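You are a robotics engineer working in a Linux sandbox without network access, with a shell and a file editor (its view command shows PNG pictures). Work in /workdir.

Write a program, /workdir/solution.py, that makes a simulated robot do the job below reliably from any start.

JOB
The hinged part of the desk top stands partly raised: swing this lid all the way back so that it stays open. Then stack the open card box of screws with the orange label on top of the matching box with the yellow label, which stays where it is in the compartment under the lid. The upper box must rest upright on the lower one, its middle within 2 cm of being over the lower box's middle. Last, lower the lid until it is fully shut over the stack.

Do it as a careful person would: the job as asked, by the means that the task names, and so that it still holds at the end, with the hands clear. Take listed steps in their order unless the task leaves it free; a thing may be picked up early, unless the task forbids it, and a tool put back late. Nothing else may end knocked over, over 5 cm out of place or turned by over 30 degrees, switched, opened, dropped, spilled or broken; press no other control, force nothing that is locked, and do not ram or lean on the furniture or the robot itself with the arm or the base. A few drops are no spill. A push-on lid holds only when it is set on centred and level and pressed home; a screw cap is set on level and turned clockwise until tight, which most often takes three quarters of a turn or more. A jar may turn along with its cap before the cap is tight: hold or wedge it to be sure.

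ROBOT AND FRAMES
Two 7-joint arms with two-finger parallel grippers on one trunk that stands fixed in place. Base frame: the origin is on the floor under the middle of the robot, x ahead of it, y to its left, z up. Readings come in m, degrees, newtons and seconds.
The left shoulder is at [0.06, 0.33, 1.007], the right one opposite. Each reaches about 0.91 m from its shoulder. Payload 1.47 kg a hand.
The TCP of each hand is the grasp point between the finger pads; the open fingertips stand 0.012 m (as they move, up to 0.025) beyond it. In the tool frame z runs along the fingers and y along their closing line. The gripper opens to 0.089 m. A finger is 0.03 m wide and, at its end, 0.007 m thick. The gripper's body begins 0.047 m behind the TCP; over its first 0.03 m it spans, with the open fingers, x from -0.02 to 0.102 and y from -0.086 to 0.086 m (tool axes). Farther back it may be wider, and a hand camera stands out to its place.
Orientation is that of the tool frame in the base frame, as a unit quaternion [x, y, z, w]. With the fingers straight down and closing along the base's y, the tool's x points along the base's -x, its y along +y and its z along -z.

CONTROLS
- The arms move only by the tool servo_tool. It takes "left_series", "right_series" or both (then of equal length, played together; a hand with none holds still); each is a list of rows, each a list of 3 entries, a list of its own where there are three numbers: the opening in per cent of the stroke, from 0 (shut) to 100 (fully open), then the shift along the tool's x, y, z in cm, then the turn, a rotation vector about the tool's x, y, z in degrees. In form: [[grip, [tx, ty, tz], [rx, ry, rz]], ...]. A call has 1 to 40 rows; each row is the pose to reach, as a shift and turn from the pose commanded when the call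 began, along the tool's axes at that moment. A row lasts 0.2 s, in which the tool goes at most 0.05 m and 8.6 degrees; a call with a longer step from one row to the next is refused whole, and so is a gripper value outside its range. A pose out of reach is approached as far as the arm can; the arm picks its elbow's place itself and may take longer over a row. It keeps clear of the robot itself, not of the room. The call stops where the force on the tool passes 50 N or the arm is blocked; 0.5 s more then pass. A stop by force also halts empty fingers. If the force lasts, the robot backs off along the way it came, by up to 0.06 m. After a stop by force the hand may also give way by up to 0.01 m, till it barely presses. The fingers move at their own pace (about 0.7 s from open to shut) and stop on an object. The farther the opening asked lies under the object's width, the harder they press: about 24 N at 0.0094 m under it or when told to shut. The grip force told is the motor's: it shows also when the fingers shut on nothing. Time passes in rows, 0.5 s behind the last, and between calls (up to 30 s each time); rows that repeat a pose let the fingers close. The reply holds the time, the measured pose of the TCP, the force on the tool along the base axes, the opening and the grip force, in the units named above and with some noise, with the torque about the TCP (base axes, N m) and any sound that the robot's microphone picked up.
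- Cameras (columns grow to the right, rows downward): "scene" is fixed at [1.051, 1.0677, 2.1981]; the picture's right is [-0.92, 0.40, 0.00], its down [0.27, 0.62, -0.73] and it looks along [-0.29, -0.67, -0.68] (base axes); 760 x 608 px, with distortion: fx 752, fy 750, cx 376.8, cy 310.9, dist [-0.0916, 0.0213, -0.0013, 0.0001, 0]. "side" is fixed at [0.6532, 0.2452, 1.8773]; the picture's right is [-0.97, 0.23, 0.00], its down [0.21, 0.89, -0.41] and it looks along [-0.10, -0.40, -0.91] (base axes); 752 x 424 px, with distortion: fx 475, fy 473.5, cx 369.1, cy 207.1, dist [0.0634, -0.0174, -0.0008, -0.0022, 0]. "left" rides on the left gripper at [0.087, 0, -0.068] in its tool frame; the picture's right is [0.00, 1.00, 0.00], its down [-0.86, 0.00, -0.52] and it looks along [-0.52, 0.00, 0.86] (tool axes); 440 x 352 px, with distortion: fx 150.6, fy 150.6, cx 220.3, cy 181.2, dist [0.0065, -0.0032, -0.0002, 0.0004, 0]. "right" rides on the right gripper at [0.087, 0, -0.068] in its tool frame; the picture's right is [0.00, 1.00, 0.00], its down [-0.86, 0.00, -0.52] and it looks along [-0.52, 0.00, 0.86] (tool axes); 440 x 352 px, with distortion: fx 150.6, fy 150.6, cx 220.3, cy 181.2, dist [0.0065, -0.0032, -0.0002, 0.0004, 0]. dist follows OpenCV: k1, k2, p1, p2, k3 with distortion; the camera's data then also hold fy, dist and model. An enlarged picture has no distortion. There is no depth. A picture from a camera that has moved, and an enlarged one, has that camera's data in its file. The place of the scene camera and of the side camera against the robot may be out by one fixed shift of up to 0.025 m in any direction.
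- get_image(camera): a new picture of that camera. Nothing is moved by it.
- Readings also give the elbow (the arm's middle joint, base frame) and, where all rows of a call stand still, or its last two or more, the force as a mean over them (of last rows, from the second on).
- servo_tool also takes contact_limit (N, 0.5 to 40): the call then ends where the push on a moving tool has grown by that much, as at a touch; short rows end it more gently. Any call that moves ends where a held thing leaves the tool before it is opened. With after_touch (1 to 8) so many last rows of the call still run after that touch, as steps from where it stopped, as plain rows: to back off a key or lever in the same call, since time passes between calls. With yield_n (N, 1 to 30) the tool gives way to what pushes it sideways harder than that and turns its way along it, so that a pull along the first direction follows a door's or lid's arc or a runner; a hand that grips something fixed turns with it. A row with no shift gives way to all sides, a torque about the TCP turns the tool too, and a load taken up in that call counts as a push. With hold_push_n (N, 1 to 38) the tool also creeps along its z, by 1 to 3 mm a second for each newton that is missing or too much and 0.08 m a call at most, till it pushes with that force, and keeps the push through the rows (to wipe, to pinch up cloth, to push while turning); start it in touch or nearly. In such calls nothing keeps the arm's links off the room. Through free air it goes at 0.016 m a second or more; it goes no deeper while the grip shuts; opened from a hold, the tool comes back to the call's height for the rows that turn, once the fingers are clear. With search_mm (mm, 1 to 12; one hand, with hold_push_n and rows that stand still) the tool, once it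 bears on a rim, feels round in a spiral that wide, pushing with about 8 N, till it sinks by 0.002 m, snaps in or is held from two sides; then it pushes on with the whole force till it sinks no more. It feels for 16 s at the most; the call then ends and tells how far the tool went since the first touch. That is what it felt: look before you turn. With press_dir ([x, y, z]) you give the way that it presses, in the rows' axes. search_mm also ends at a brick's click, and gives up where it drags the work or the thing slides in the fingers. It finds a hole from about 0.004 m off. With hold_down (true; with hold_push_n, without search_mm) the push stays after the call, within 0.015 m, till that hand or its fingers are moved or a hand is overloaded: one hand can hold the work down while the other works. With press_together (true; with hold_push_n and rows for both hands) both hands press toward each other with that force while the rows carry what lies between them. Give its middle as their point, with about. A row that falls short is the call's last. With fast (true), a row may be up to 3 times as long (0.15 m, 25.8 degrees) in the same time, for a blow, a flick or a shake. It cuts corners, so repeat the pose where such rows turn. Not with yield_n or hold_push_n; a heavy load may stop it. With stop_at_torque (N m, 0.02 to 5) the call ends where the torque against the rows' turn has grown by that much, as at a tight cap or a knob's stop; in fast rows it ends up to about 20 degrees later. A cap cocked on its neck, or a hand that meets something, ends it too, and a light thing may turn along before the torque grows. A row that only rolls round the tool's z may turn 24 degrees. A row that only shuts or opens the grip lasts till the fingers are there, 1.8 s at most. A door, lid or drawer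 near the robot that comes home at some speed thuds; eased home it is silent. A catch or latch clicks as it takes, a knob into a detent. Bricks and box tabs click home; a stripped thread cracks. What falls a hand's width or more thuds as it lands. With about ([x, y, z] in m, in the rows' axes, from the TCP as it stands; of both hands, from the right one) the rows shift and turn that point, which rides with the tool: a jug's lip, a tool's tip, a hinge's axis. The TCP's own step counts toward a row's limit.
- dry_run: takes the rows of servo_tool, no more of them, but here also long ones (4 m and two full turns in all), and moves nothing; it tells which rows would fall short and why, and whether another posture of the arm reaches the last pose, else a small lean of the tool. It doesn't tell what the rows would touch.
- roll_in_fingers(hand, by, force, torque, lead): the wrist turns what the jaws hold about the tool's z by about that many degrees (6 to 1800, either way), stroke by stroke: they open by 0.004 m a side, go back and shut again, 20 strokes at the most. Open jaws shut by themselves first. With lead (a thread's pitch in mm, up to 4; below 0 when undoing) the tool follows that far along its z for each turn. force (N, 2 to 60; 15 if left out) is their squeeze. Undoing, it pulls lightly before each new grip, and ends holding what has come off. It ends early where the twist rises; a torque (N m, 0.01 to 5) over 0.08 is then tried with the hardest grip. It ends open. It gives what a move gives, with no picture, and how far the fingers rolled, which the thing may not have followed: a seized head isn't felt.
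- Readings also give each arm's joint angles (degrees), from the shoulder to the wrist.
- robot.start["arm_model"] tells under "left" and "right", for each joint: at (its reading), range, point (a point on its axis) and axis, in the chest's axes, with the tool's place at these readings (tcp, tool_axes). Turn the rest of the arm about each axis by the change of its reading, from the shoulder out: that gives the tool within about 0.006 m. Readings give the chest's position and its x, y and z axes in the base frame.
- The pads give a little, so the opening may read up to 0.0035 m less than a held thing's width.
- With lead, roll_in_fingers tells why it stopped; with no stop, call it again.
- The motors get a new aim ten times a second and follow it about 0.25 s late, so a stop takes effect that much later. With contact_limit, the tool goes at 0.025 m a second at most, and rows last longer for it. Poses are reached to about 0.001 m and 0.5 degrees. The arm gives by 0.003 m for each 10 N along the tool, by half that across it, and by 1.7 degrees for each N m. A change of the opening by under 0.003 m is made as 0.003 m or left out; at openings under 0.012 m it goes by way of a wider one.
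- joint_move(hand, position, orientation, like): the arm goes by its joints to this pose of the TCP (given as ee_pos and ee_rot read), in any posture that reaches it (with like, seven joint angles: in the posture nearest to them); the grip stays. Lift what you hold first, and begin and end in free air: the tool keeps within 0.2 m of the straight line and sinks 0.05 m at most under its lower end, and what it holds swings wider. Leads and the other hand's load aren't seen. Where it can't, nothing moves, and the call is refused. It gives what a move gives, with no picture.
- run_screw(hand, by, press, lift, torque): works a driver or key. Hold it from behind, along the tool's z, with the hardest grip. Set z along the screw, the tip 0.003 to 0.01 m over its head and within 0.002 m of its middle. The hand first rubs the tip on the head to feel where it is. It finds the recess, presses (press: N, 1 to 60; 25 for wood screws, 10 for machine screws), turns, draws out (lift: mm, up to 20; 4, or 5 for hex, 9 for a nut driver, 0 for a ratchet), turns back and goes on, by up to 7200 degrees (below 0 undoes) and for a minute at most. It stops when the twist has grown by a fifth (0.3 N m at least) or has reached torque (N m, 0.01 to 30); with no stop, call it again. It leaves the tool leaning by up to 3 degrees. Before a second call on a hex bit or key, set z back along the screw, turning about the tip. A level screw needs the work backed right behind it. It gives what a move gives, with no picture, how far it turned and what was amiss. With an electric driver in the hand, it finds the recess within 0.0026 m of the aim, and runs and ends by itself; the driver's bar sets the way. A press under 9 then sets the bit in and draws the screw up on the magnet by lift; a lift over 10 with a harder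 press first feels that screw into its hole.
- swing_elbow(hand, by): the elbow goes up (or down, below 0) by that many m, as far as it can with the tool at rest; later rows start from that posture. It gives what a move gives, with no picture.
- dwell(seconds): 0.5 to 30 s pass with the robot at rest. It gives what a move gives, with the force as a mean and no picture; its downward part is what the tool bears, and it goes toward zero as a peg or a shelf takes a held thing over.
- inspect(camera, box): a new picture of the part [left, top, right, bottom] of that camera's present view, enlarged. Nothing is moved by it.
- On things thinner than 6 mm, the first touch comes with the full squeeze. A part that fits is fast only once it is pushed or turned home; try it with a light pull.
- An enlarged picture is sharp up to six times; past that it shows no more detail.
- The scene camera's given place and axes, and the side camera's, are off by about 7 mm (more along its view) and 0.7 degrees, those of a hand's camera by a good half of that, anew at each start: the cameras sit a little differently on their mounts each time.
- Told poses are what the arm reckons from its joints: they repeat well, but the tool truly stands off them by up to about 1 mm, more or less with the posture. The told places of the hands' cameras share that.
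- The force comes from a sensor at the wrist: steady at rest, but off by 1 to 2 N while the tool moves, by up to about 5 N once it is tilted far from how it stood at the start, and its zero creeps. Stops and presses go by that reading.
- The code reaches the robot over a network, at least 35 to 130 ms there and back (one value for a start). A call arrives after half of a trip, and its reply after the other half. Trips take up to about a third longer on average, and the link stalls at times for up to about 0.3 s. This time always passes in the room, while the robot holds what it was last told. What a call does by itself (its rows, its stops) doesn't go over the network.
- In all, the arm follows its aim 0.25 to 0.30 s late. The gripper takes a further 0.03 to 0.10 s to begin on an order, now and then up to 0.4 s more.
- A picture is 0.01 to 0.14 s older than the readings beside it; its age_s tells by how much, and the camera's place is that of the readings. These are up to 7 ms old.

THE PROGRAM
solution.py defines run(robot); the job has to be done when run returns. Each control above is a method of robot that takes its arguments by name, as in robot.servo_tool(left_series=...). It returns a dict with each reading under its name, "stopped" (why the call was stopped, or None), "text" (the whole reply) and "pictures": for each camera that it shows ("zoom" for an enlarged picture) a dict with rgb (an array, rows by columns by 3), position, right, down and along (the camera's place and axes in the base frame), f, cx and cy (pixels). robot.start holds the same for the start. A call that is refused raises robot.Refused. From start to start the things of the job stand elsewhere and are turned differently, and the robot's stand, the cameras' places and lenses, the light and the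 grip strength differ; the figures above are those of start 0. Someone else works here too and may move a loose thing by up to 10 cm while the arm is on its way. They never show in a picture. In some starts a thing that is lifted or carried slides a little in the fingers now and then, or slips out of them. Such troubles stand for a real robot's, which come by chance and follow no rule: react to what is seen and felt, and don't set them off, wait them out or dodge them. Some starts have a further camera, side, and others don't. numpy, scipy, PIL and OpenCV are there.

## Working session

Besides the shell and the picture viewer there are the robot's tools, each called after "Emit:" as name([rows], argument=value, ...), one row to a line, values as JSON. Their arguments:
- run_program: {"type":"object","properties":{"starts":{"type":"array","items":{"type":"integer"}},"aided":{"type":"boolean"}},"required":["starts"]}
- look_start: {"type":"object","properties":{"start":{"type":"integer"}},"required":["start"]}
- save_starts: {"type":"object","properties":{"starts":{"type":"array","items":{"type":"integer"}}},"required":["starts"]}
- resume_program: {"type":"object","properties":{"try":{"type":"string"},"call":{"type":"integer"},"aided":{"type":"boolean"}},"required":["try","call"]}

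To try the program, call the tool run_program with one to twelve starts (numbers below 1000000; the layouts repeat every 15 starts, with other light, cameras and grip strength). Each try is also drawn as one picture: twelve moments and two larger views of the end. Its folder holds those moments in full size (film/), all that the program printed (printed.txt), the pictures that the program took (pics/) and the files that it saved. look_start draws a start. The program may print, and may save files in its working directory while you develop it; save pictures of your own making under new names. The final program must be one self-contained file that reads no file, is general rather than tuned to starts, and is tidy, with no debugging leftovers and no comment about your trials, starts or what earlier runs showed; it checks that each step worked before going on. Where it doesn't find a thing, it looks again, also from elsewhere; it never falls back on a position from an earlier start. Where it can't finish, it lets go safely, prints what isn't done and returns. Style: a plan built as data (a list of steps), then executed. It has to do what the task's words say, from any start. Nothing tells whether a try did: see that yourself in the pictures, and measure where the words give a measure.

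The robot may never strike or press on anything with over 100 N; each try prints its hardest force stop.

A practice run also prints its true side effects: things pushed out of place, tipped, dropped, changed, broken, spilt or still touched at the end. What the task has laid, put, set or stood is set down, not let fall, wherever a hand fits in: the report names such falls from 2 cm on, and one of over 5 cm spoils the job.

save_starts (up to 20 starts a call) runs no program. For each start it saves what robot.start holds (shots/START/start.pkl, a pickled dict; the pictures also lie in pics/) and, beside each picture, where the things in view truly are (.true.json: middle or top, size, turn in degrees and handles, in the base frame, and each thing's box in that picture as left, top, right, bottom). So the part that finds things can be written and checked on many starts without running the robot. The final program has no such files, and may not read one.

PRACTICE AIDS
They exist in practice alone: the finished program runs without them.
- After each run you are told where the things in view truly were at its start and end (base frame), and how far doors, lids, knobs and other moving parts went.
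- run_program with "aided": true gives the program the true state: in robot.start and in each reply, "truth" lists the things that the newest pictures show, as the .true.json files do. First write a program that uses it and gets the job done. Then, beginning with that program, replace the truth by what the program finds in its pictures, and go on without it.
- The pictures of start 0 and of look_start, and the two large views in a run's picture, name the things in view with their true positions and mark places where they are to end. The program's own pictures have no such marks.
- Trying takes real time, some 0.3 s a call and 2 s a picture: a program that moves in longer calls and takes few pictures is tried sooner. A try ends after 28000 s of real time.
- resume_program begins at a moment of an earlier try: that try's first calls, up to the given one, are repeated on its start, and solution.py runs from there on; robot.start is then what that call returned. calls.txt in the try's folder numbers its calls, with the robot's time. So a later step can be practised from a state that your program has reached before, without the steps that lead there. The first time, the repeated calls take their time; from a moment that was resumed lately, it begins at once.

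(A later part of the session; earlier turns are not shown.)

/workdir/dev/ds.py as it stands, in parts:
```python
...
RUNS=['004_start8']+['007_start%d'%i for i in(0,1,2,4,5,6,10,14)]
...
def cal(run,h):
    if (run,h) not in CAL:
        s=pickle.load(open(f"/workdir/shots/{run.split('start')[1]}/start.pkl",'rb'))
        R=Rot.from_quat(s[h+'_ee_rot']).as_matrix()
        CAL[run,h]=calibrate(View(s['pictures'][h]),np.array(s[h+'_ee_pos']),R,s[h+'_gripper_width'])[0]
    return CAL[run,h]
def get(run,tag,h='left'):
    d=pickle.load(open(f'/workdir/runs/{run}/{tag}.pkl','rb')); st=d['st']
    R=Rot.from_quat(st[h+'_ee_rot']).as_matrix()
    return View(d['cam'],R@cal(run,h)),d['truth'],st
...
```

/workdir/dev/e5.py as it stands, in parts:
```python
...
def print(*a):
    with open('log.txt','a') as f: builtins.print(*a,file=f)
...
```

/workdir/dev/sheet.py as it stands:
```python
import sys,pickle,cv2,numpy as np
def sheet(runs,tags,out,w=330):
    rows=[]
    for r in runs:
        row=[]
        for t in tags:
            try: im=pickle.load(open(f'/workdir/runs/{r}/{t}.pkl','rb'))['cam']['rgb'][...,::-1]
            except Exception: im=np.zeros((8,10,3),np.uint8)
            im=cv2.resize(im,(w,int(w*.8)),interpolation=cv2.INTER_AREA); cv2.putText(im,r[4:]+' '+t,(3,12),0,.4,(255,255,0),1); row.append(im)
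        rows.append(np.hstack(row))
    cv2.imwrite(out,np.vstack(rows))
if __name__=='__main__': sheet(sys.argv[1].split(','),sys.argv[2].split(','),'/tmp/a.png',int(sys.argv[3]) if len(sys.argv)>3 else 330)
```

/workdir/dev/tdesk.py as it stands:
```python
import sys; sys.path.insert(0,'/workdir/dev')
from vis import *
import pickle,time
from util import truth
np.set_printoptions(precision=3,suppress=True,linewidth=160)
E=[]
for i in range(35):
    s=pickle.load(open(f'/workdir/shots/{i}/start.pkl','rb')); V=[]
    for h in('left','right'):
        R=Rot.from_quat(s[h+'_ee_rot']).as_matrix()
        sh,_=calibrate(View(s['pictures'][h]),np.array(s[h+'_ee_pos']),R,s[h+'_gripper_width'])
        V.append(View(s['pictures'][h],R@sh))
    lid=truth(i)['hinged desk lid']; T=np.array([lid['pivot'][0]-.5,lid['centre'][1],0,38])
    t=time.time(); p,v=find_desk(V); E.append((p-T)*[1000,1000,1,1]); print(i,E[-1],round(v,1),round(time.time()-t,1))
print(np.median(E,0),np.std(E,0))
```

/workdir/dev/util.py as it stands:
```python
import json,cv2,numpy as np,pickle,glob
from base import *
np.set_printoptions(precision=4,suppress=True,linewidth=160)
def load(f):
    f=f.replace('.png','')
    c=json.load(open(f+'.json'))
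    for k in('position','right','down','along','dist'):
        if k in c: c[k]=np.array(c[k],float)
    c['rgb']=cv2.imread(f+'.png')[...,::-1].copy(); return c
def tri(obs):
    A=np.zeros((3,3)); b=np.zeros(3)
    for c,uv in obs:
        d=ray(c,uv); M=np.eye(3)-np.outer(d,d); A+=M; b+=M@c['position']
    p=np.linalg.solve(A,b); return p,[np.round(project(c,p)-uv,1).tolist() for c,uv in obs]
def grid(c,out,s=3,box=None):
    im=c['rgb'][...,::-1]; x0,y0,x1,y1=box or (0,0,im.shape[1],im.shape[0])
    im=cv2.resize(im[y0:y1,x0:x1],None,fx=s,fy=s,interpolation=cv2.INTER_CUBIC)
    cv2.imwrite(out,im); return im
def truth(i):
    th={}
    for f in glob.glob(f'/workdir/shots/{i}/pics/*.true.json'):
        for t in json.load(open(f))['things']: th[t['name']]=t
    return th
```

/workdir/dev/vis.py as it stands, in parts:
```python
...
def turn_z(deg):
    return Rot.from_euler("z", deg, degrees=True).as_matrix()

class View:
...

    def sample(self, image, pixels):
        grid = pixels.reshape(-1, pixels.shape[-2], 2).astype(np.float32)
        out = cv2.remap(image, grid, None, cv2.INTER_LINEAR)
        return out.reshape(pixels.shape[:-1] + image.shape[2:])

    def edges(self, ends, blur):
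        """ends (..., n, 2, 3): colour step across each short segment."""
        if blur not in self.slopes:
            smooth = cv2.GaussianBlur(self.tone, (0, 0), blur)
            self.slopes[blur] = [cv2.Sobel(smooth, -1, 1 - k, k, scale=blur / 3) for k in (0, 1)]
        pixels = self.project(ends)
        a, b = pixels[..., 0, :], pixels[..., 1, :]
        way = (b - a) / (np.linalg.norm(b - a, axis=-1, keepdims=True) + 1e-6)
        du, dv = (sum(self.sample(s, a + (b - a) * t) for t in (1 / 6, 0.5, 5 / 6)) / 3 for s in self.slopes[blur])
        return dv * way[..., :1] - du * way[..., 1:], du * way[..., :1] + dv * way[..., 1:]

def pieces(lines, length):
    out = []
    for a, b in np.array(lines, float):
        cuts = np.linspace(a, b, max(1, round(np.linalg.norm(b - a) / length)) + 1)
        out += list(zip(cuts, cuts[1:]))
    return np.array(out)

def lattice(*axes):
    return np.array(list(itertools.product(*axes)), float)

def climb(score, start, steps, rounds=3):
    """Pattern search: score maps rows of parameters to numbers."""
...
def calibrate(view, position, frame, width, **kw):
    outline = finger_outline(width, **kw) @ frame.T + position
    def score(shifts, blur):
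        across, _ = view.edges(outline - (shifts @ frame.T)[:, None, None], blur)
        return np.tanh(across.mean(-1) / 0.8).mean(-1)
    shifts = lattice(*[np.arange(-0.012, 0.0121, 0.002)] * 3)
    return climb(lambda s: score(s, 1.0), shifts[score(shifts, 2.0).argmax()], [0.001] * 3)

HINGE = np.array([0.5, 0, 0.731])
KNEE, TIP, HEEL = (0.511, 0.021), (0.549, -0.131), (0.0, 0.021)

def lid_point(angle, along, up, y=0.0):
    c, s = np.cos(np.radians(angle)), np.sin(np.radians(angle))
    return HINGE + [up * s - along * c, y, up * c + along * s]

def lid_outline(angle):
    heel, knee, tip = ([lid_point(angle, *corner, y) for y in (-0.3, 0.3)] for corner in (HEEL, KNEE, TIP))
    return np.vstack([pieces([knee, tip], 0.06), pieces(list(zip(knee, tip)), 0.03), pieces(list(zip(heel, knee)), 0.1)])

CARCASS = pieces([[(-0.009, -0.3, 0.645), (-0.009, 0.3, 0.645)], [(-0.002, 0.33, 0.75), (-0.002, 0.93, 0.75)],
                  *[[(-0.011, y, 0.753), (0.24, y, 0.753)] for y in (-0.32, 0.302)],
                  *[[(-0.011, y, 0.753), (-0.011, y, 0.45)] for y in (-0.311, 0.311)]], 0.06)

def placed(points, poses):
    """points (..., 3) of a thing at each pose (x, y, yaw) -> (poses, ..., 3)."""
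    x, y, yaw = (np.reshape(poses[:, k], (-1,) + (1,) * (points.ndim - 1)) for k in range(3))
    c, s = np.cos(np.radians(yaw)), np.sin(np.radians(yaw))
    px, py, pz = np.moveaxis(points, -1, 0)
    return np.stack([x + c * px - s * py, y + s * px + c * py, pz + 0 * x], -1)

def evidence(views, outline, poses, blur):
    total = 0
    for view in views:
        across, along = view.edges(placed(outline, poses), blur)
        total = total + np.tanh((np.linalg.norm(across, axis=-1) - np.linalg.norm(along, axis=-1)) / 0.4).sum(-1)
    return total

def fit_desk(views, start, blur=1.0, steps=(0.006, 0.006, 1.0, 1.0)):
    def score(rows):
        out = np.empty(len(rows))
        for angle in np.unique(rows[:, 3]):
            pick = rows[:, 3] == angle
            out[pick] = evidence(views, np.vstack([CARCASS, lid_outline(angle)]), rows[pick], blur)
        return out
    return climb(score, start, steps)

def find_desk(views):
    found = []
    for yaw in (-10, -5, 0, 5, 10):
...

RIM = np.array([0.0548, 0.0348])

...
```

```bash
cd /workdir/dev; python - <<'E'
s=open('vis.py').read()
s=s.replace("KNEE, TIP, HEEL = (0.511, 0.021), (0.549, -0.131), (0.0, 0.021)","KNEE, TIP, HEEL = (0.515, 0.018), (0.551, -0.136), (0.0, 0.018)")
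a=s.index("CARCASS = "); b=s.index("def placed")
s=s[:a]+'''CARCASS = pieces([[(-0.007, -0.3, 0.635), (-0.007, 0.3, 0.635)], [(-0.002, 0.33, 0.749), (-0.002, 0.93, 0.749)],
                  *[[(-0.015, y, 0.749), (0.24, y, 0.749)] for y in (-0.32, 0.3)],
                  *[[(-0.017, y, 0.749), (-0.017, y, 0.45)] for y in (-0.319, 0.307)]], 0.06)

'''+s[b:]
open('vis.py','w').write(s)
E
cat > tlid.py <<'E'
from ds import *
from util import truth
for r in RUNS:
    i=int(r.split('start')[1]); s=pickle.load(open(f'/workdir/shots/{i}/start.pkl','rb'))
    V=[View(s['pictures'][h],Rot.from_quat(s[h+'_ee_rot']).as_matrix()@cal(r,h)) for h in('left','right')]
    lid=truth(i)['hinged desk lid']; T=np.array([lid['pivot'][0]-.5,lid['centre'][1],0,38])
    p,val=find_desk(V); A=np.arange(-2,86,.5)
    def scan(views,p,blur=1.5):
        e=np.array([evidence(views,lid_outline(a),p[None],blur)[0] for a in A]); k=e.argmax()
        return A[k],round(e[k],1),round(e[np.abs(A-A[k])>5].max(),1)
    v=get(r,'lid_stage_full','right')[0]
    a=scan(V+[v],p); p2,val2=fit_desk(V+[v],[*p[:3],a[0]])
    print(r,(p-T)*[1000,1000,1,1],a,(p2-T)*[1000,1000,1,1],round(val2))
    for tag in('lid_stage','lid_open','park','half','shut'):
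        try: v,TT,st=get(r,tag+'_full','right')
        except Exception: continue
        print('     ',tag,TT['hinged desk lid']['now'],*scan([v],p2))
E
time python tlid.py; python tdesk.py | awk '{printf "%s; ", $0}'
```

```text
004_start8 [-3.   -4.5   0.25  0.25] (np.float64(38.0), np.float64(51.4), np.float64(26.1)) [-1.5  -1.5   0.25  0.  ] 100
      lid_stage 38.0 38.0 13.3 7.4
      lid_open 80.0 77.5 12.9 6.2
      park 80.0 -1.0 12.9 10.8
      half 32.0 32.0 13.2 7.4
      shut -0.0 -0.5 16.3 8.6
007_start0 [ 0.    1.    0.   -0.25] (np.float64(38.0), np.float64(50.5), np.float64(27.5)) [ 3.   -0.5   0.25 -0.25] 105
      lid_stage 38.0 37.5 19.2 8.6
      lid_open 80.0 78.0 17.9 9.1
      park 80.0 77.5 19.9 10.8
      half 79.8 -0.5 7.4 6.4
      shut 79.8 0.0 10.6 7.2
007_start1 [ 2.5  -1.    0.25 -0.25] (np.float64(38.0), np.float64(63.3), np.float64(33.4)) [ 2.5  -2.5   0.25 -0.25] 123
      lid_stage 38.0 37.5 16.6 9.1
      lid_open 80.0 76.5 18.2 12.7
      park 80.0 -0.5 14.2 12.3
      half 35.7 35.5 10.7 6.3
      shut -0.0 -1.0 14.6 9.5
007_start2 [-2.5   0.   -0.25  0.  ] (np.float64(38.0), np.float64(52.1), np.float64(39.8)) [0.5 0.  0.  0. ] 112
      lid_stage 38.0 38.0 18.3 9.8
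      lid_open 80.0 77.5 17.8 10.1
      park 80.0 48.0 11.0 10.1
      half 35.4 35.5 10.2 6.4
      shut -0.0 0.0 18.2 7.8
007_start4 [-1.    0.    0.75  0.  ] (np.float64(38.0), np.float64(46.8), np.float64(34.1)) [0.5  0.   0.25 0.  ] 101
      lid_stage 38.0 38.0 17.5 9.1
      lid_open 80.0 77.5 16.2 8.7
      park 80.0 -1.0 9.5 8.6
      half 35.6 35.5 10.1 7.5
      shut -0.0 -0.5 13.5 10.7
007_start5 [-2.5   0.   -0.25  0.25] (np.float64(38.0), np.float64(48.3), np.float64(36.3)) [0.5 0.  0.  0. ] 110
      lid_stage 38.0 38.0 15.2 9.0
      lid_open 80.0 78.0 17.0 9.1
      park 80.0 -1.0 13.4 12.8
      half 35.5 35.5 9.0 5.6
      shut -0.0 0.0 14.1 7.0
007_start6 [-5.5   0.    0.25  0.  ] (np.float64(38.0), np.float64(41.2), np.float64(31.3)) [-2.5 -1.5  0.5  0. ] 92
      lid_stage 38.0 38.0 14.8 9.9
      lid_open 80.0 76.5 12.5 9.5
      park 80.0 48.0 9.7 9.2
      half 35.5 35.5 7.5 5.8
      shut -0.0 0.0 20.1 7.7
007_start10 [-12.   -10.     0.25 -17.25] (np.float64(21.0), np.float64(35.7), np.float64(27.1)) [ -9.     3.5    0.25 -17.5 ] 80
      lid_stage 38.0 38.5 11.8 9.1
      lid_open 80.0 77.5 12.4 6.8
      park 80.0 20.0 11.5 11.1
      half 62.5 62.5 9.1 7.4
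      shut -0.0 1.5 12.6 9.4
007_start14 [  4.     1.     0.25 -20.  ] (np.float64(38.0), np.float64(52.5), np.float64(43.2)) [ 4.   -0.5   0.75  0.  ] 114
      lid_stage 38.0 38.0 19.3 11.8
      lid_open 80.0 78.5 23.7 17.5
      park 80.0 -0.5 8.4 6.6
      half 35.6 35.5 10.0 7.5
      shut -0.0 -0.5 16.9 10.3
0 [ 0.    1.    0.   -0.25] 77.1 1.4; 1 [ 2.5  -1.    0.25 -0.25] 97.9 1.4; 2 [-2.5   0.   -0.25  0.  ] 89.0 1.4; 3 [ 2.   -1.5   0.25 -0.25] 80.3 1.4; 4 [-1.    0.    0.75  0.  ] 80.7 1.4; 5 [-2.5   0.   -0.25  0.25] 91.5 1.4; 6 [-5.5   0.    0.25  0.  ] 69.5 1.5; 7 [-2.  -0.5  0.   0. ] 105.0 1.5; 8 [-3.   -4.5   0.25  0.25] 82.2 1.4; 9 [ 3.5  -5.5   0.25 -0.25] 71.1 1.5; 10 [-12.   -10.     0.25 -17.25] 65.5 1.4; 11 [ 0.5 -3.   0.  -0.5] 87.5 1.4; 12 [-6.5  -1.5   0.    0.25] 89.1 1.4; 13 [-3.5  -2.5   0.5   0.25] 97.9 1.3; 14 [  4.     1.     0.25 -20.  ] 88.2 1.4; 15 [-1.5  -0.5  -0.25  0.  ] 76.8 1.4; 16 [-3.5   2.    0.   -0.25] 77.3 1.4; 17 [ -5.5    0.     0.25 -19.  ] 80.3 1.4; 18 [ 0.5   1.5   0.5  -0.25] 87.8 1.4; 19 [-2.5  -3.    0.25  0.  ] 82.9 1.4; 20 [ -8.5   -3.     1.25 -18.25] 82.4 1.4; 21 [-5.5  -4.5   0.    0.25] 96.4 1.4; 22 [ -8.     2.5    1.25 -18.75] 70.0 1.4; 23 [-3.    0.   -0.25  0.  ] 90.6 1.4; 24 [ 0.5 -2.   0.   0. ] 88.6 1.4; 25 [ -4.5    7.     0.5  -18.75] 79.5 1.4; 26 [-13.    1.5   0.5 -18.5] 93.0 1.4; 27 [ -0.5   4.5   0.  -19.5] 86.8 1.3; 28 [-2.  -0.5  0.   0. ] 91.6 1.4; 29 [ 1.    2.5   0.25 -0.25] 84.3 1.4; 30 [ 3.   -0.5   0.   -0.25] 78.2 1.3; 31 [-2.   -5.5   0.25  0.  ] 90.7 1.3; 32 [ 2.   -4.5   0.25  0.  ] 93.6 1.2; 33 [ 3.5  -6.    0.25 -0.5 ] 93.2 1.3; 34 [-4.  -1.5  0.   0. ] 90.0 1.4; [-2.   -0.5   0.25 -0.25] [4.071 3.181 0.344 7.857]; 
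real	0m17.186s
user	0m16.983s
sys	0m0.183s
```

```bash
cd /workdir/dev; python - <<'E'
s=open('vis.py').read()
a=s.index("HINGE = "); b=s.index("RIM = np")
s=s[:a]+'''HINGE = np.array([0.5, 0, 0.731])
PROFILE = np.array([(0, 0.018), (0.515, 0.018), (0.551, -0.136), (0.537, -0.139), (0.504, 0.003), (0, 0.003)])
CARCASS = pieces([[(-0.007, -0.3, 0.635), (-0.007, 0.3, 0.635)], [(-0.002, 0.33, 0.749), (-0.002, 0.93, 0.749)],
                  *[[(-0.015, y, 0.749), (0.24, y, 0.749)] for y in (-0.32, 0.3)],
                  *[[(-0.017, y, 0.749), (-0.017, y, 0.45)] for y in (-0.319, 0.307)]], 0.05)

def lid_point(angle, along, up, y=0.0):
    c, s = np.cos(np.radians(angle)), np.sin(np.radians(angle))
    return HINGE + [up * s - along * c, y, up * c + along * s]

def desk_outline(angle, eye):
    """Edges of the desk and its lid that the lid does not hide from this eye (desk frame)."""
    corners = np.array([lid_point(angle, *corner) for corner in PROFILE])
    half = np.array([0, 0.3, 0])
    lines = [(c - half, c + half) for c in corners[1:4]]
    lines += [(a + side, b + side) for a, b in zip(corners, corners[1:]) for side in (half, -half)]
    outline = np.vstack([CARCASS, pieces(lines, 0.04)])
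    sight = (outline.mean(1) - eye)[:, None]
    start, edge = corners[:-1] - eye, np.diff(corners, axis=0)
    def cross(a, b):
        return a[..., 0] * b[..., 2] - a[..., 2] * b[..., 0] + 1e-12
    far, across = cross(start, edge) / cross(sight, edge), cross(start, sight) / cross(sight, edge)
    hidden = (0 < far) & (far < 0.995) & (0 < across) & (across < 1) & (np.abs(eye[1] + far * sight[..., 1]) < half[1])
    return outline[~hidden.any(1)]

def placed(points, poses):
    """points (..., 3) of a thing at each pose (x, y, yaw) -> (poses, ..., 3)."""
    x, y, yaw = (np.reshape(poses[:, k], (-1,) + (1,) * (points.ndim - 1)) for k in range(3))
    c, s = np.cos(np.radians(yaw)), np.sin(np.radians(yaw))
    px, py, pz = np.moveaxis(points, -1, 0)
    return np.stack([x + c * px - s * py, y + s * px + c * py, pz + 0 * x], -1)

BIAS=0.15
def desk_score(views, rows, blur, near=None):
    """rows of (x, y, yaw, lid angle)."""
    near = rows.mean(0) if near is None else near
    total = np.zeros(len(rows))
    for view, angle in itertools.product(views, np.unique(rows[:, 3])):
        pick = rows[:, 3] == angle
        eye = (view.origin - [*near[:2], 0]) @ turn_z(near[2])
        across, along, length = view.edges(placed(desk_outline(angle, eye), rows[pick]), blur)
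        sharp = np.tanh((np.linalg.norm(across, axis=-1) - np.linalg.norm(along, axis=-1)) / 0.3)
        total[pick] += ((sharp - BIAS) * np.sqrt(np.minimum(length, 40) / 15)).sum(-1)
    return total

def fit_desk(views, start, blur=1.0, steps=(0.006, 0.006, 1.0, 1.0)):
    return climb(lambda rows: desk_score(views, rows, blur), start, steps)

def find_desk(views, all=False):
    found = []
    for x, y, yaw in lattice(np.arange(0.36, 0.8, 0.12), np.arange(-0.46, 0.25, 0.18), (-8, -4, 0, 4, 8)):
        rows = lattice(x + np.arange(-0.06, 0.059, 0.015), y + np.arange(-0.09, 0.089, 0.02), [yaw], range(18, 62, 4))
        values = desk_score(views, rows, 2.5)
        found += [(values[k], *rows[k]) for k in np.argsort(-values)[:3]]
    fits = [fit_desk(views, fit_desk(views, start[1:], 2.0, (0.012, 0.012, 2, 2))[0]) for start in sorted(found, reverse=True)[:6]]
    return fits if all else max(fits, key=lambda fit: fit[1])

'''+s[b:]
s=s.replace('''        way = (b - a) / (np.linalg.norm(b - a, axis=-1, keepdims=True) + 1e-6)''','''        length = np.linalg.norm(b - a, axis=-1) + 1e-6
        way = (b - a) / length[..., None]''')
s=s.replace("du * way[..., :1] + dv * way[..., 1:]\n","du * way[..., :1] + dv * way[..., 1:], length * self.sees(pixels).all(-1)\n")
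s=s.replace("    def sample(self","    def sees(self, pixels):\n        return ((pixels > 0) & (pixels < self.size - 1)).all(-1)\n\n    def sample(self")
s=s.replace("across, _ = view","across, _, _ = view")
open('vis.py','w').write(s)
E
cat > tdesk.py <<'E'
from ds import *
from util import truth
import vis
vis.BIAS=float(sys.argv[1])
E=[]
for i in (4,10,14,17,20,22,25,26,27,6,9,0):
    s=pickle.load(open(f'/workdir/shots/{i}/start.pkl','rb')); V=[]
    for h in('left','right'):
        R=Rot.from_quat(s[h+'_ee_rot']).as_matrix()
        sh,_=calibrate(View(s['pictures'][h]),np.array(s[h+'_ee_pos']),R,s[h+'_gripper_width'])
        V.append(View(s['pictures'][h],R@sh)); V[-1].size[1]=295
    lid=truth(i)['hinged desk lid']; T=np.array([lid['pivot'][0]-.5,lid['centre'][1],0,38])
    t=time.time(); F=find_desk(V,True); p,v=max(F,key=lambda f:f[1]); E.append((p-T)*[1000,1000,1,1])
    print(i,E[-1],round(v,1),'true',round(fit_desk(V,T)[1],1),'at19',round(fit_desk(V,fit_desk(V,T-[0,0,0,19],2,(.012,.012,2,2))[0])[1],1),round(time.time()-t,1),flush=True)
E
python tdesk.py 0.15
```

```text
4 [-1.    0.    0.75  0.  ] 83.5 true 83.3 at19 65.3 9.1
10 [-7.5 -1.   0.5  1. ] 57.8 true 57.8 at19 40.4 9.3
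14 [1.   0.5  0.   0.25] 89.1 true 88.8 at19 64.9 8.9
17 [-2.5  -1.    0.25  0.25] 67.0 true 66.9 at19 51.6 9.1
20 [-8.5  -1.    1.    1.25] 66.9 true 67.0 at19 55.1 9.0
22 [-3.5   2.5   0.25  0.5 ] 54.4 true 54.4 at19 45.1 9.6
25 [-7.5  8.   0.   0.5] 69.1 true 69.1 at19 52.1 8.6
26 [-8.5   2.   -0.25  0.25] 83.1 true 81.9 at19 66.0 9.1
27 [-0.5  2.   0.   0. ] 76.0 true 75.7 at19 58.2 9.3
6 [-7.    0.    0.5   0.25] 66.5 true 67.1 at19 50.0 9.4
9 [  5.  -11.5   0.5  -0.5] 73.0 true 72.6 at19 42.5 10.1
0 [-0.    0.5   0.   -0.25] 75.1 true 74.5 at19 43.0 9.9
```

```bash
cd /workdir/dev; cat > tlid.py <<'E'
from ds import *
from util import truth
for r in RUNS:
    i=int(r.split('start')[1]); s=pickle.load(open(f'/workdir/shots/{i}/start.pkl','rb'))
    V=[View(s['pictures'][h],Rot.from_quat(s[h+'_ee_rot']).as_matrix()@cal(r,h)) for h in('left','right')]
    lid=truth(i)['hinged desk lid']; T=np.array([lid['pivot'][0]-.5,lid['centre'][1],0,38])
    v=get(r,'lid_stage_full','right')[0]
    for w in V+[v]: w.size[1]=295
    p,val=fit_desk(V,T); A=np.arange(-2,86,.5)
    def scan(views,p,blur=1.5):
        e=desk_score(views,lattice(*p[:3,None],A),blur); k=e.argmax()
        return A[k],round(e[k],1),round(e[np.abs(A-A[k])>5].max(),1)
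    p2,val2=fit_desk(V+[v],p); p3,val3=fit_desk([v],p)
    print(r,(p-T)*[1000,1000,1,1],(p2-T)*[1000,1000,1,1],round(val2),(p3-T)*[1000,1000,1,1],round(val3)); o=''
    for tag in('lid_stage','lid_open','park','half','shut'):
        try: v,TT,st=get(r,tag+'_full','right')
        except Exception: continue
        v.size[1]=295
        o+='  | %s %s: %s %s %s'%(tag,TT['hinged desk lid']['now'],*scan([v],p2))
    print(o)
    W=[get(r,t+'_full')[0] for t in('bench','comp')]
    for w in W: w.size[1]=295
    p4,val4=fit_desk(W,[*p2[:3],80],steps=(.004,.004,.5,0)); print('     left cams',(p4-T)[:3]*[1000,1000,1],round(val4))
E
time python tlid.py
```

```text
004_start8 [-3.   -3.    0.25  0.25] [ 0.   -1.5   0.25  0.  ] 104 [-3.    7.5  -1.    0.25] 35
  | lid_stage 38.0: 38.0 41.0 13.0  | lid_open 80.0: 81.0 26.5 10.7  | park 80.0: 81.0 27.5 24.8  | half 32.0: 32.0 31.6 14.8  | shut -0.0: -0.5 23.2 5.1
     left cams [7.    2.5   0.625] 39
007_start0 [-3.    1.5  -0.25  0.  ] [ 3.   -1.5   0.25 -0.25] 120 [ 6.   0.   0.  -0.5] 50
  | lid_stage 38.0: 37.5 49.3 15.5  | lid_open 80.0: 81.0 30.0 14.6  | park 80.0: 80.0 33.2 24.9  | half 79.8: 80.0 23.4 17.5  | shut 79.8: 81.5 31.0 28.5
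     left cams [ 2.   -0.5   0.25] 43
007_start1 [0. 0. 0. 0.] [ 0.  -1.5  0.5  0. ] 127 [ 0.  -3.   0.5  0. ] 43
  | lid_stage 38.0: 38.0 47.9 13.5  | lid_open 80.0: 80.5 29.7 13.6  | park 80.0: 82.0 34.2 31.0  | half 35.7: 35.5 23.9 7.0  | shut -0.0: 0.0 33.3 8.4
     left cams [4.    0.5   0.125] 43
007_start2 [-3.    1.5  -0.25  0.  ] [3.   0.   0.25 0.  ] 119 [4.5 1.5 0.  0. ] 48
  | lid_stage 38.0: 38.0 50.9 17.8  | lid_open 80.0: 81.0 32.1 14.2  | park 80.0: 44.0 34.2 32.7  | half 35.4: 35.5 25.4 7.6  | shut -0.0: -0.5 33.4 15.2
     left cams [ 0.     4.    -0.125] 39
007_start4 [-1.5   0.    0.75  0.  ] [1.5  1.5  0.25 0.  ] 117 [ 6.    1.5  -0.5  -0.25] 43
  | lid_stage 38.0: 38.0 41.7 13.4  | lid_open 80.0: 81.5 22.5 11.8  | park 80.0: 79.0 32.0 30.5  | half 35.6: 35.5 23.9 6.2  | shut -0.0: -0.5 20.4 4.8
     left cams [0.5  4.5  0.25] 36
007_start5 [-1.5   0.   -0.25  0.25] [-1.5   0.    0.    0.25] 114 [-1.5   3.    0.    0.25] 35
  | lid_stage 38.0: 38.5 32.7 12.5  | lid_open 80.0: 81.0 27.3 12.3  | park 80.0: 83.5 34.8 32.2  | half 35.5: 35.5 10.1 5.6  | shut -0.0: 0.0 25.0 6.5
     left cams [8.5   4.    0.625] 42
007_start6 [-4.5  0.   0.5  0. ] [ 1.5  -4.5   0.25 -0.25] 99 [ 6.   0.  -1.  -0.5] 51
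  | lid_stage 38.0: 38.0 47.6 17.2  | lid_open 80.0: 80.5 30.2 13.2  | park 80.0: 59.5 28.0 27.6  | half 35.5: 35.5 20.5 9.5  | shut -0.0: -0.5 33.5 13.2
     left cams [ 4.5 -3.5  0.5] 36
007_start10 [-7.5 -1.5  0.5  1. ] [ 4.5  -1.5  -0.25 -0.5 ] 93 [ 1.5   0.    0.   -0.25] 43
  | lid_stage 38.0: 37.5 47.3 16.1  | lid_open 80.0: 79.5 30.2 14.5  | park 80.0: 78.5 24.4 21.7  | half 62.5: 64.0 26.3 9.4  | shut -0.0: -1.0 27.3 14.0
     left cams [-6.5    2.5    0.125] 37
007_start14 [0.  0.  0.  0.5] [ 0.  -1.5  0.5  0.5] 128 [6.  0.  0.5 0. ] 46
  | lid_stage 38.0: 38.5 46.2 16.2  | lid_open 80.0: 81.5 27.2 11.9  | park 80.0: 82.5 27.3 24.1  | half 35.6: 36.0 17.4 5.0  | shut -0.0: -1.0 23.4 7.6
     left cams [ 4.  -0.5  0.5] 39
real	0m9.220s
user	0m9.034s
sys	0m0.230s
```

```bash
cd /workdir/dev; python sheet.py 007_start0,007_start2,007_start6,007_start14 watch_carry_full,carry_full,watch_low_zoom,low_full,watch_stack_zoom 352
```

```text
(no output)
```

View /tmp/a.png

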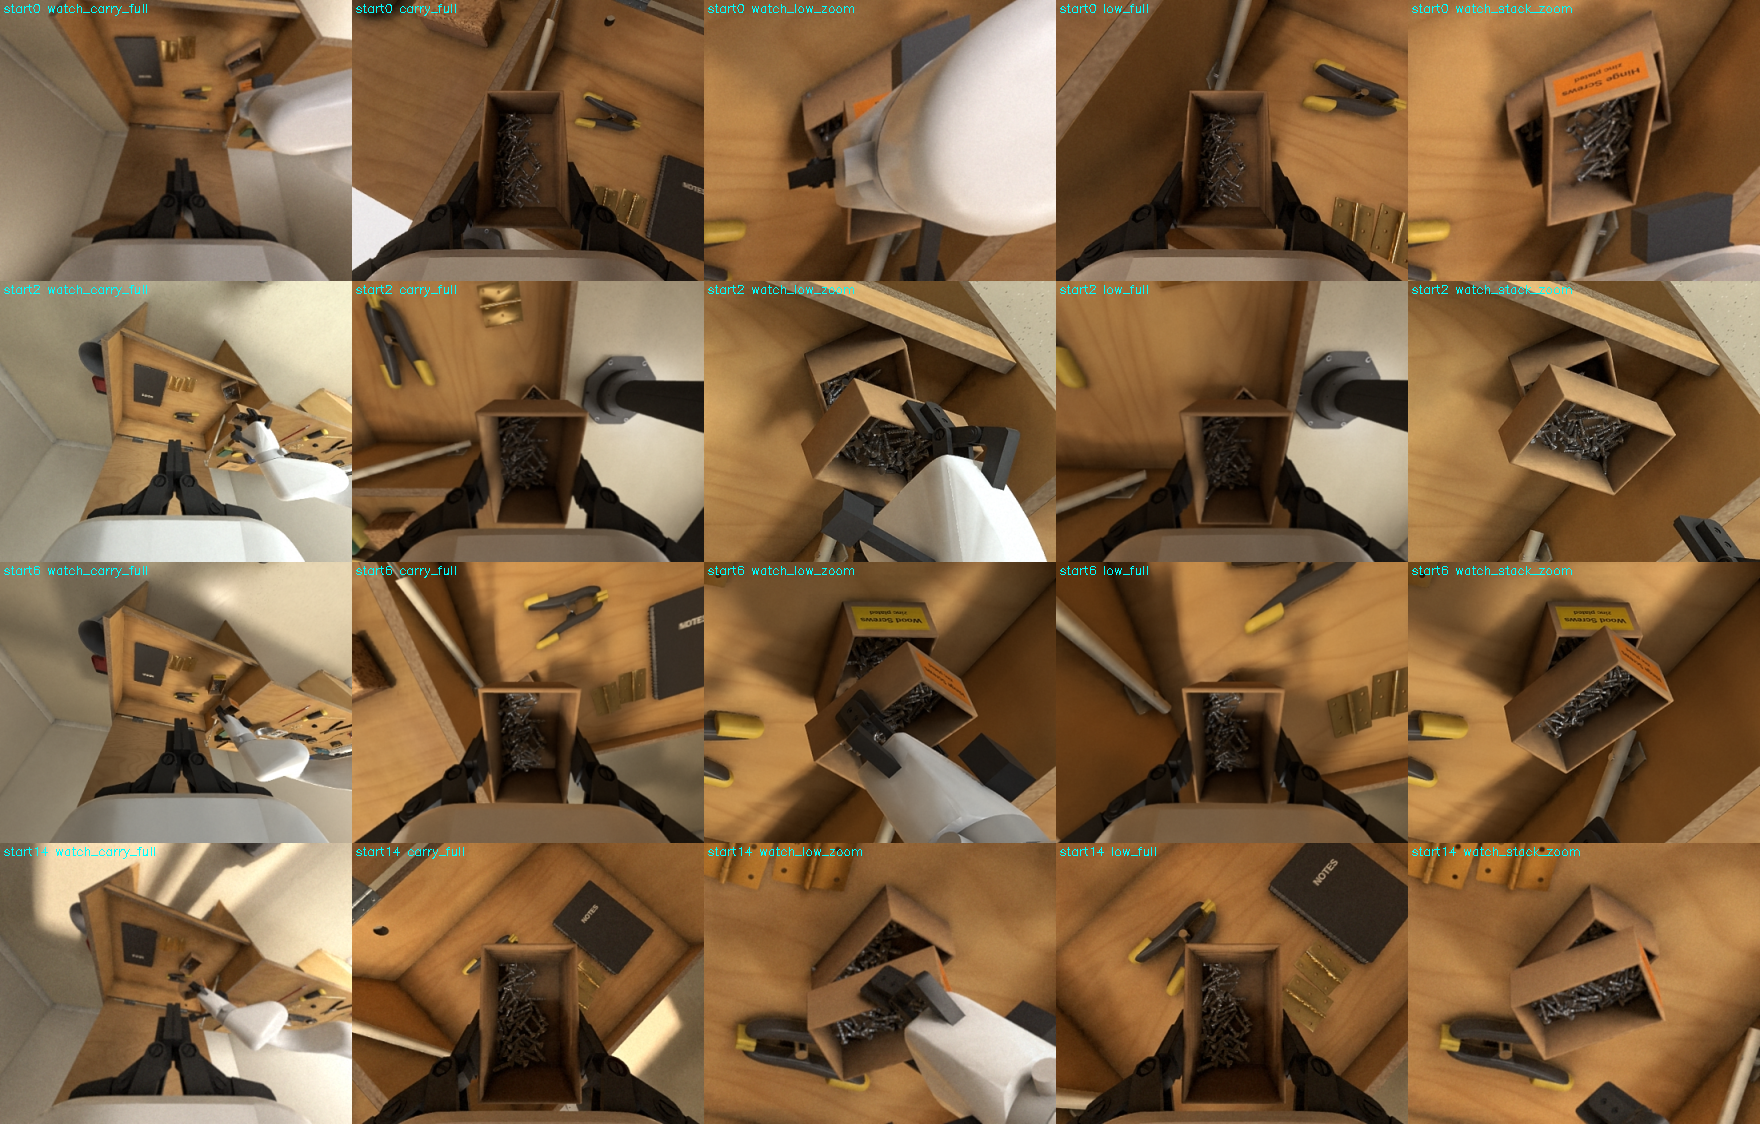

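```bash
cd /workdir/dev; python - <<'E'
from ds import *
s=pickle.load(open('/workdir/shots/0/start.pkl','rb')); m=s['arm_model']['right']; print(m['range']); print(np.array(m['point'])); print(s.keys())
for i in range(15):
    s=pickle.load(open(f'/workdir/shots/{i}/start.pkl','rb')); print(i,s['left_ee_pos'],s['right_ee_pos'],s['left_gripper_width'],s['right_gripper_width'],np.round(s['left_joint angles']).astype(int),np.round(s['right_joint angles']).astype(int),s['chest position'])
for r in RUNS:
    o=[cal(r,'left')*1000]
    for tag in('bench','comp','hover0','shut_left'):
        try: d=pickle.load(open(f'/workdir/runs/{r}/{tag}_full.pkl','rb')); st=d['st']
        except Exception: continue
        o.append(1000*calibrate(View(d['cam']),np.array(st['left_ee_pos']),Rot.from_quat(st['left_ee_rot']).as_matrix(),st['left_gripper_width'])[0])
    print(r,*o)
E
```

```text
[[-175.0, 175.0], [-116.0, 118.0], [-175.0, 175.0], [-3.0, 181.0], [-175.0, 175.0], [-95.0, 178.0], [-175.0, 175.0]]
[[ 0.06  -0.33   0.   ]
 [ 0.06  -0.33   0.   ]
 [-0.01  -0.423  0.269]
 [ 0.026 -0.391  0.289]
 [ 0.195 -0.248  0.562]
 [ 0.195 -0.248  0.562]
 [ 0.252 -0.198  0.465]]
dict_keys(['stopped', 'text', 'time', 'left_ee_pos', 'left_ee_rot', 'left_wrist_force', 'left_wrist_torque', 'left_gripper_width', 'left_gripper_force', 'left_joint angles', 'left_elbow', 'right_ee_pos', 'right_ee_rot', 'right_wrist_force', 'right_wrist_torque', 'right_gripper_width', 'right_gripper_force', 'right_joint angles', 'right_elbow', 'chest position', 'chest axes', 'pictures', 'arm_model'])
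0 [0.4337, 0.3292, 1.2292] [0.2519, -0.1986, 1.322] 0.0888 0.0888 [  99  -40  -52   82  -36  120 -146] [  53  -24  -10   75   -5  128 -138] [0.0, 0.0, 1.007]
1 [0.3167, 0.0475, 1.3226] [0.2734, -0.1665, 1.3225] 0.0888 0.0888 [  47    8    1   42    0  130 -132] [  50  -17   -8   70   -3  127 -139] [-0.0001, 0.0002, 1.0068]
2 [0.3172, 0.0451, 1.3226] [0.2566, -0.1923, 1.3233] 0.0888 0.0888 [  47    9    1   41    0  130 -132] [  54  -22  -10   74   -5  128 -138] [-0.0001, 0.0001, 1.0071]
3 [0.319, 0.0291, 1.3223] [0.26, -0.1875, 1.3227] 0.0888 0.0888 [  48   16    3   30   -1  134 -130] [  58  -22  -12   73   -6  128 -137] [-0.0001, -0.0001, 1.0072]
4 [0.3095, 0.0832, 1.3226] [0.2519, -0.1979, 1.3226] 0.0887 0.0887 [  38   -1    7   53    0  127 -135] [  50  -23   -8   75   -4  128 -139] [0.0, 0.0001, 1.0071]
5 [0.2988, 0.1155, 1.3223] [0.282, -0.1519, 1.3223] 0.0889 0.0889 [  37   -7    4   61    1  126 -139] [  48  -14   -6   68   -2  126 -139] [-0.0001, 0.0001, 1.0068]
6 [0.3161, 0.0523, 1.3224] [0.2533, -0.1978, 1.3223] 0.0888 0.0888 [  41    7    8   44   -1  130 -132] [  55  -23  -11   75   -5  128 -138] [-0.0, 0.0001, 1.0071]
7 [0.3057, 0.0931, 1.3225] [0.2777, -0.159, 1.3221] 0.0888 0.0888 [  38   -3    5   56    0  127 -136] [  50  -16   -7   69   -2  127 -139] [0.0001, 0.0002, 1.0071]
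8 [0.3119, 0.0721, 1.3227] [0.2691, -0.174, 1.3223] 0.0889 0.0889 [  38    2    8   50    0  128 -134] [  52  -19   -9   71   -4  127 -139] [0.0001, 0.0001, 1.0071]
9 [0.4339, 0.3295, 1.2293] [0.2264, -0.227, 1.3224] 0.0888 0.0888 [-81 -28  52  84  24 112 157] [  56  -29  -10   78   -6  131 -137] [0.0001, 0.0, 1.007]
10 [0.3159, 0.0539, 1.3223] [0.2776, -0.1583, 1.3225] 0.0888 0.0888 [  48    6   -2   45    0  129 -133] [  49  -16   -7   69   -2  127 -139] [-0.0001, -0.0, 1.0068]
11 [0.3166, 0.049, 1.3227] [0.2551, -0.1935, 1.3226] 0.0889 0.0889 [  52    8   -6   42    1  130 -133] [  56  -23  -11   74   -5  128 -138] [-0.0001, -0.0, 1.007]
12 [0.3116, 0.0745, 1.3228] [0.2423, -0.2099, 1.3229] 0.0889 0.0889 [  29    1   17   51    0  128 -134] [  54  -26  -10   76   -5  129 -138] [0.0, -0.0, 1.007]
13 [0.3098, 0.0822, 1.3226] [0.282, -0.1527, 1.3227] 0.0887 0.0887 [  29   -1   16   53    0  127 -135] [  48  -14   -6   68   -2  126 -139] [-0.0, 0.0, 1.007]
14 [0.3191, 0.0218, 1.3212] [0.2225, -0.2307, 1.3227] 0.0887 0.0887 [  45   19   11   25   -5  136 -128] [  55  -30   -9   79   -6  131 -137] [0.0, 0.0, 1.007]
004_start8 [ 0.75  3.25 -0.25] [10.5  11.   -9.75] [-2.25  3.    2.75] [ 11.5   12.25 -11.25] [-4.    2.25  4.75]
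007_start0 [-4.75  4.5   4.5 ] [-6.25  4.    4.25] [-7.    4.5   4.25] [-6.5   4.25  4.25] [ 11.25  13.5  -11.  ]
007_start1 [-5.    4.75  8.25] [-6.25  3.75  8.  ] [-6.75  3.75  7.75] [-6.75  3.5   8.  ] [ 1.5   9.5  -1.25]
007_start2 [ 0.5  -2.25  2.  ] [-0.5  -1.25  1.75] [-1.   -0.75  2.25] [-0.75 -0.5   2.25] [ 12.25   5.25 -11.75]
007_start4 [-1.75 -0.5   2.75] [-2.5  1.5  2.5] [-2.5   1.25  2.75] [-2.5   4.75  2.  ] [ 16.5    9.75 -13.25]
007_start5 [ 4.75 -0.5   0.5 ] [2.25 0.25 1.  ] [ 1.25 -0.25  2.  ] [ 3.25  1.75 -1.  ] [11.75  5.5  -8.75]
007_start6 [-1.    0.25  0.25] [-1.5 -1.5  0.5] [-1.75 -1.   -0.25] [-1.25 -1.5   0.5 ] [ 19.     7.75 -17.5 ]
007_start10 [-3.5   6.    4.25] [-5.    5.25  4.  ] [-5.25  5.    2.75] [-4.75  5.25  3.5 ] [ 9.25 12.5  -7.75]
007_start14 [-5.    0.    9.25] [-4.75 -0.75  9.25] [-4.75 -1.    9.25] [-5.   -1.25  9.25] [13.75  7.5  -4.75]
```

```bash
cd /workdir/runs; cut -c1-190 007_start2/log.txt; grep -hE "^(stage|end|out|park|behind|above|guide35|guide-2|clear)" 007_start10/log.txt 007_start14/log.txt | cut -c1-170
```

```text
ljm 3.2  p [0.4197, 0.3605, 1.2202] F [0.1, 0.3, 0.0] w 0.0888 0.1 q [-17, -33, 6, 111, 7, 82, -11] []
stage 5.2  p [0.4328, -0.1803, 1.1698] F [0.0, -0.1, -0.1] w 0.0 21.3 q [43, -35, -2, 130, -43, 66, -109] []
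pre 7.3  p [0.4893, -0.1772, 0.9182] F [0.1, 0.1, -0.3] w 0.0 21.6 q [30, 8, 18, 153, -115, 84, -18] []
in 10.6  p [0.5545, -0.1817, 0.9174] F [0.2, 0.0, -0.2] w 0.0 21.5 q [25, 15, 13, 144, -123, 81, -20] []
arc 12.8  p [0.5954, -0.1788, 1.0141] F [-4.7, 0.4, -5.8] w 0.0 21.3 q [22, 3, 12, 138, -122, 67, -33] []
arc 15.2  p [0.6768, -0.1798, 1.1132] F [-2.4, 2.1, -7.0] w 0.0 22.2 q [18, 5, 8, 119, -120, 54, -46] []
arc 18.0  p [0.79, -0.1814, 1.1954] F [-2.2, -0.2, -7.8] w 0.0 21.9 q [14, 20, 6, 88, -114, 42, -62] []
end 25.9 stopped in row 37 (right hand): the force on the tool changed by as much as p [0.862, -0.1772, 1.2224] F [0.1, -0.4, -5.0] w 0.0 21.1 q [12, 37, 7, 61, -103, 36, -79] []
out 28.7  p [0.5024, -0.1794, 1.0991] F [0.0, 0.0, 0.1] w 0.0 21.3 q [24, -27, 8, 140, -67, 42, -87] []
LID 80.0
park 31.1  p [0.4723, -0.358, 1.1] F [-0.5, 0.1, 0.0] w 0.0 21.5 q [62, -48, -47, 125, -35, 72, -175] []
survey 34.4  p [0.6034, 0.1903, 1.0003] F [0.1, 0.2, 0.0] w 0.0888 0.1 q [-15, 1, 31, 119, -12, 36, 24] []
survey2 36.8  p [0.6119, -0.0503, 0.8991] F [-0.2, 0.0, -0.4] w 0.0888 0.0 q [6, 32, 34, 99, -38, 33, 36] []
plan [6.984, 0.049, 10.0, 0.0, -90.0, 41.0, 0.018, 0.031, 0.185, 0.082]
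hover 40.1  p [0.6381, 0.2595, 0.846] F [-0.2, -0.6, -0.2] w 0.0888 0.1 q [-20, 27, 30, 109, -22, 39, 22] []
down 44.3  p [0.6379, 0.2609, 0.7808] F [0.4, 0.0, 0.0] w 0.0888 0.0 q [-16, 33, 25, 111, -28, 31, 27] []
grip0.067 46.0  p [0.6369, 0.2597, 0.7813] F [-0.8, 0.1, 3.7] w 0.0712 12.5 q [-16, 33, 25, 111, -28, 31, 27] []
lift 47.9  p [0.6368, 0.26, 0.8085] F [0.0, -0.1, -1.0] w 0.0712 12.5 q [-18, 30, 27, 111, -25, 34, 24] []
{'name': 'box of hinge screws', 'centre': [0.637, 0.26, 0.8], 'size': [0.072, 0.112, 0.045], 'yaw': -90.0, 'tilt': 0, 'foot_top_z': [0.777, 0.823]}
carry 53.1  p [0.6172, -0.0144, 0.8107] F [0.2, 0.1, -0.8] w 0.0709 13.0 q [-5, 54, 48, 83, -35, 55, -42] []
low 55.5  p [0.6185, -0.0143, 0.7033] F [0.1, 0.3, -0.8] w 0.0709 12.8 q [0, 64, 41, 81, -40, 45, -41] []
{'name': 'box of hinge screws', 'centre': [0.618, -0.014, 0.69], 'size': [0.072, 0.112, 0.045], 'yaw': 180.0, 'tilt': 1, 'foot_top_z': [0.667, 0.713]} {'name': 'box of wood screws', 'centre'
touch 59.1 stopped in row 14 (left hand): the force on the tool changed by as much as  p [0.6185, -0.0155, 0.6806] F [-0.2, -0.1, 0.2] w 0.0709 13.8 q [0, 67, 41, 79, -42, 44, -41] []
dz 0.0027687377807763536
open 60.4  p [0.6179, -0.0147, 0.6804] F [0.3, 0.0, -0.4] w 0.0816 0.0 q [0, 67, 41, 80, -42, 44, -41] []
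up 62.6  p [0.6187, -0.0153, 0.8309] F [0.0, -0.1, -0.1] w 0.0816 0.0 q [-4, 52, 48, 81, -33, 57, -44] []
{'name': 'box of hinge screws', 'centre': [0.619, -0.015, 0.667], 'size': [0.072, 0.112, 0.045], 'yaw': -180.0, 'tilt': 0, 'foot_top_z': [0.645, 0.69]} {'name': 'box of wood screws', 'centre
away 66.7  p [0.5532, 0.3592, 1.0514] F [-0.2, 0.0, -0.1] w 0.0888 0.1 q [-58, -23, 48, 126, 28, 47, -24] []
behind 71.3  p [0.7672, -0.1686, 1.2905] F [0.0, 0.0, 0.0] w 0.0 22.0 q [30, 17, -13, 78, -75, 36, -97] []
above 75.3  p [0.8465, -0.1674, 1.2909] F [0.1, -0.1, 0.0] w 0.0 21.3 q [22, 38, -9, 49, -62, 36, -111] []
meet 77.0  p [0.8448, -0.1685, 1.2693] F [0.5, -0.4, 3.2] w 0.0 21.2 q [24, 35, -12, 56, -66, 33, -104] []
guide69 79.4  p [0.7488, -0.176, 1.2273] F [1.5, 3.8, 7.6] w 0.0 21.7 q [30, 12, -13, 89, -76, 33, -93] []
   radial 6.3 tang 4.5 off [-0.0001  0.0039  0.0054] 
guide58 81.8  p [0.6656, -0.1777, 1.1663] F [0.2, 2.4, 5.5] w 0.0 21.5 q [33, -1, -10, 110, -78, 38, -88] []
   radial 4.4 tang 3.3 off [-0.0011  0.0029  0.0054] 
guide47 84.2  p [0.5964, -0.1789, 1.09] F [-1.2, 1.8, 4.9] w 0.0 21.2 q [34, -9, -8, 126, -78, 40, -81] []
   radial 4.3 tang 2.6 off [-0.0018  0.0025  0.0053] 
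guide35 86.8  p [0.5385, -0.1808, 0.9913] F [-1.4, 1.3, 2.6] w 0.0 21.4 q [34, -11, -6, 140, -82, 37, -71] []
   radial 2.7 tang 1.4 off [-0.0037  0.0015  0.0037] 
rise 89.0  p [0.5737, -0.176, 1.049] F [0.0, 0.0, -0.2] w 0.0 22.0 q [38, -5, -12, 118, -38, 49, -108] []
LID 35.4
meet 91.0 stopped in row 1 (right hand): the force on the tool changed by as much as  p [0.5894, -0.1752, 1.0314] F [-0.4, -0.1, 0.1] w 0.0 21.3 q [37, -1, -12, 118, -38, 46, -108] []
guide23 93.6  p [0.5387, -0.1742, 0.9325] F [-8.0, -1.9, 3.7] w 0.0 21.5 q [36, -2, -10, 135, -60, 36, -82] []
   radial 8.9 tang 0.0 off [-0.003  -0.0001  0.0031] 
guide12 96.4  p [0.5105, -0.1739, 0.8317] F [-8.3, -0.4, 1.6] w 0.0 21.2 q [37, 8, -9, 140, -87, 33, -50] []
   radial 8.5 tang -0.3 off [-0.0034 -0.0001  0.0004] 
guide3 100.0  p [0.5018, -0.1733, 0.7472] F [-8.5, -0.2, -0.4] w 0.0 21.5 q [39, 23, -7, 137, -103, 38, -26] []
   radial 8.5 tang -0.9 off [-0.0033  0.0003 -0.001 ] 
guide-2 104.2  p [0.5006, -0.1721, 0.711] F [-11.8, -0.4, 11.4] w 0.0 21.7 q [40, 31, -6, 134, -108, 42, -17] []
   radial 11.4 tang 12.0 off [-0.0051  0.0015  0.0043] 
top 107.6  p [0.587, -0.1834, 0.7867] F [0.0, 0.1, 0.2] w 0.0 21.5 q [20, 24, -3, 124, -48, 20, -94] []
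shut 110.5 stopped in row 11 (right hand): the force on the tool changed by as much as p [0.5838, -0.1819, 0.7786] F [-0.3, 0.2, 0.2] w 0.0 21.2 q [21, 24, -4, 124, -50, 20, -91] []
dz 0.0005093391850098383
clear 113.7  p [0.4859, -0.1817, 1.0787] F [-0.2, 0.1, -0.1] w 0.0 21.1 q [21, -18, 6, 123, -21, 61, -120] []
LID -0.0
stage 5.2  p [0.4827, -0.1795, 1.1713] F [-0.2, 0.0, 0.2] w 0.0 18.0 q [38, -28, -3, 125, -42, 60, -112] []
end 26.3 stopped in row 33 (right hand): the force on the tool changed by as much as p [0.9057, -0.1793, 1.2228] F [2.4, 0.2, -4.1] w 0.0 18.7 q [23, 54, -25, 37, -65, 26
out 30.1  p [0.5528, -0.1797, 1.1001] F [0.3, -0.3, 0.4] w 0.0 18.2 q [68, -22, -33, 132, -82, 53, -82] []
park 33.3  p [0.5233, -0.3597, 1.0986] F [0.1, 0.2, -0.1] w 0.0 19.0 q [78, -50, -58, 116, -44, 75, -171] []
behind 73.0  p [0.8164, -0.1682, 1.2919] F [0.1, 0.2, 0.4] w 0.0 19.2 q [38, 30, -31, 64, -54, 29, -108] []
above 76.8  p [0.874, -0.1669, 1.2891] F [0.1, -0.3, 0.7] w 0.0 19.2 q [22, 56, -21, 21, -37, 40, -127] []
guide35 81.7  p [0.8751, -0.1689, 1.2748] F [0.1, 0.3, 0.6] w 0.0 18.3 q [24, 56, -30, 24, -24, 40, -131] []
guide-2 99.5  p [0.5507, -0.1687, 0.8956] F [-6.8, 0.3, 4.1] w 0.0 18.5 q [65, 6, -38, 135, -82, 35, -57] []
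clear 110.7  p [0.5328, -0.182, 1.0777] F [-0.2, -0.2, 0.5] w 0.0 18.5 q [28, -10, -3, 116, -23, 60, -121] []
stage 5.1  p [0.382, -0.18, 1.1706] F [0.5, -0.6, 0.9] w 0.0 19.3 q [45, -43, 3, 134, -41, 72, -107] []
end 25.5 stopped in row 34 (right hand): the force on the tool changed by as much as p [0.8082, -0.1823, 1.223] F [2.7, 0.0, -2.8] w 0.0 19.0 q [9, 24, 12, 80, -110, 41, 
out 29.1  p [0.453, -0.1784, 1.0994] F [1.4, -0.8, 1.0] w 0.0 18.8 q [24, -36, 13, 147, -61, 45, -89] []
park 32.2  p [0.4228, -0.3601, 1.1] F [0.5, -0.2, 0.1] w 0.0 18.5 q [53, -55, -39, 132, -33, 75, -175] []
behind 71.7  p [0.7176, -0.1685, 1.2897] F [1.9, -1.3, 1.5] w 0.0 18.9 q [24, 7, -2, 90, -82, 40, -92] []
above 75.5  p [0.7971, -0.1671, 1.2901] F [2.3, -0.9, 1.4] w 0.0 18.8 q [21, 23, -2, 69, -75, 37, -100] []
guide35 86.9  p [0.4876, -0.1813, 0.9929] F [0.6, -0.2, 4.1] w 0.0 18.8 q [27, -21, 4, 148, -77, 38, -72] []
guide-2 103.4  p [0.4482, -0.1724, 0.7136] F [-10.6, -1.3, 12.8] w 0.0 18.7 q [34, 26, 5, 142, -108, 48, -14] []
clear 112.9  p [0.4351, -0.1817, 1.0797] F [0.7, -0.4, 0.4] w 0.0 18.3 q [22, -27, 8, 130, -19, 63, -119] []
```

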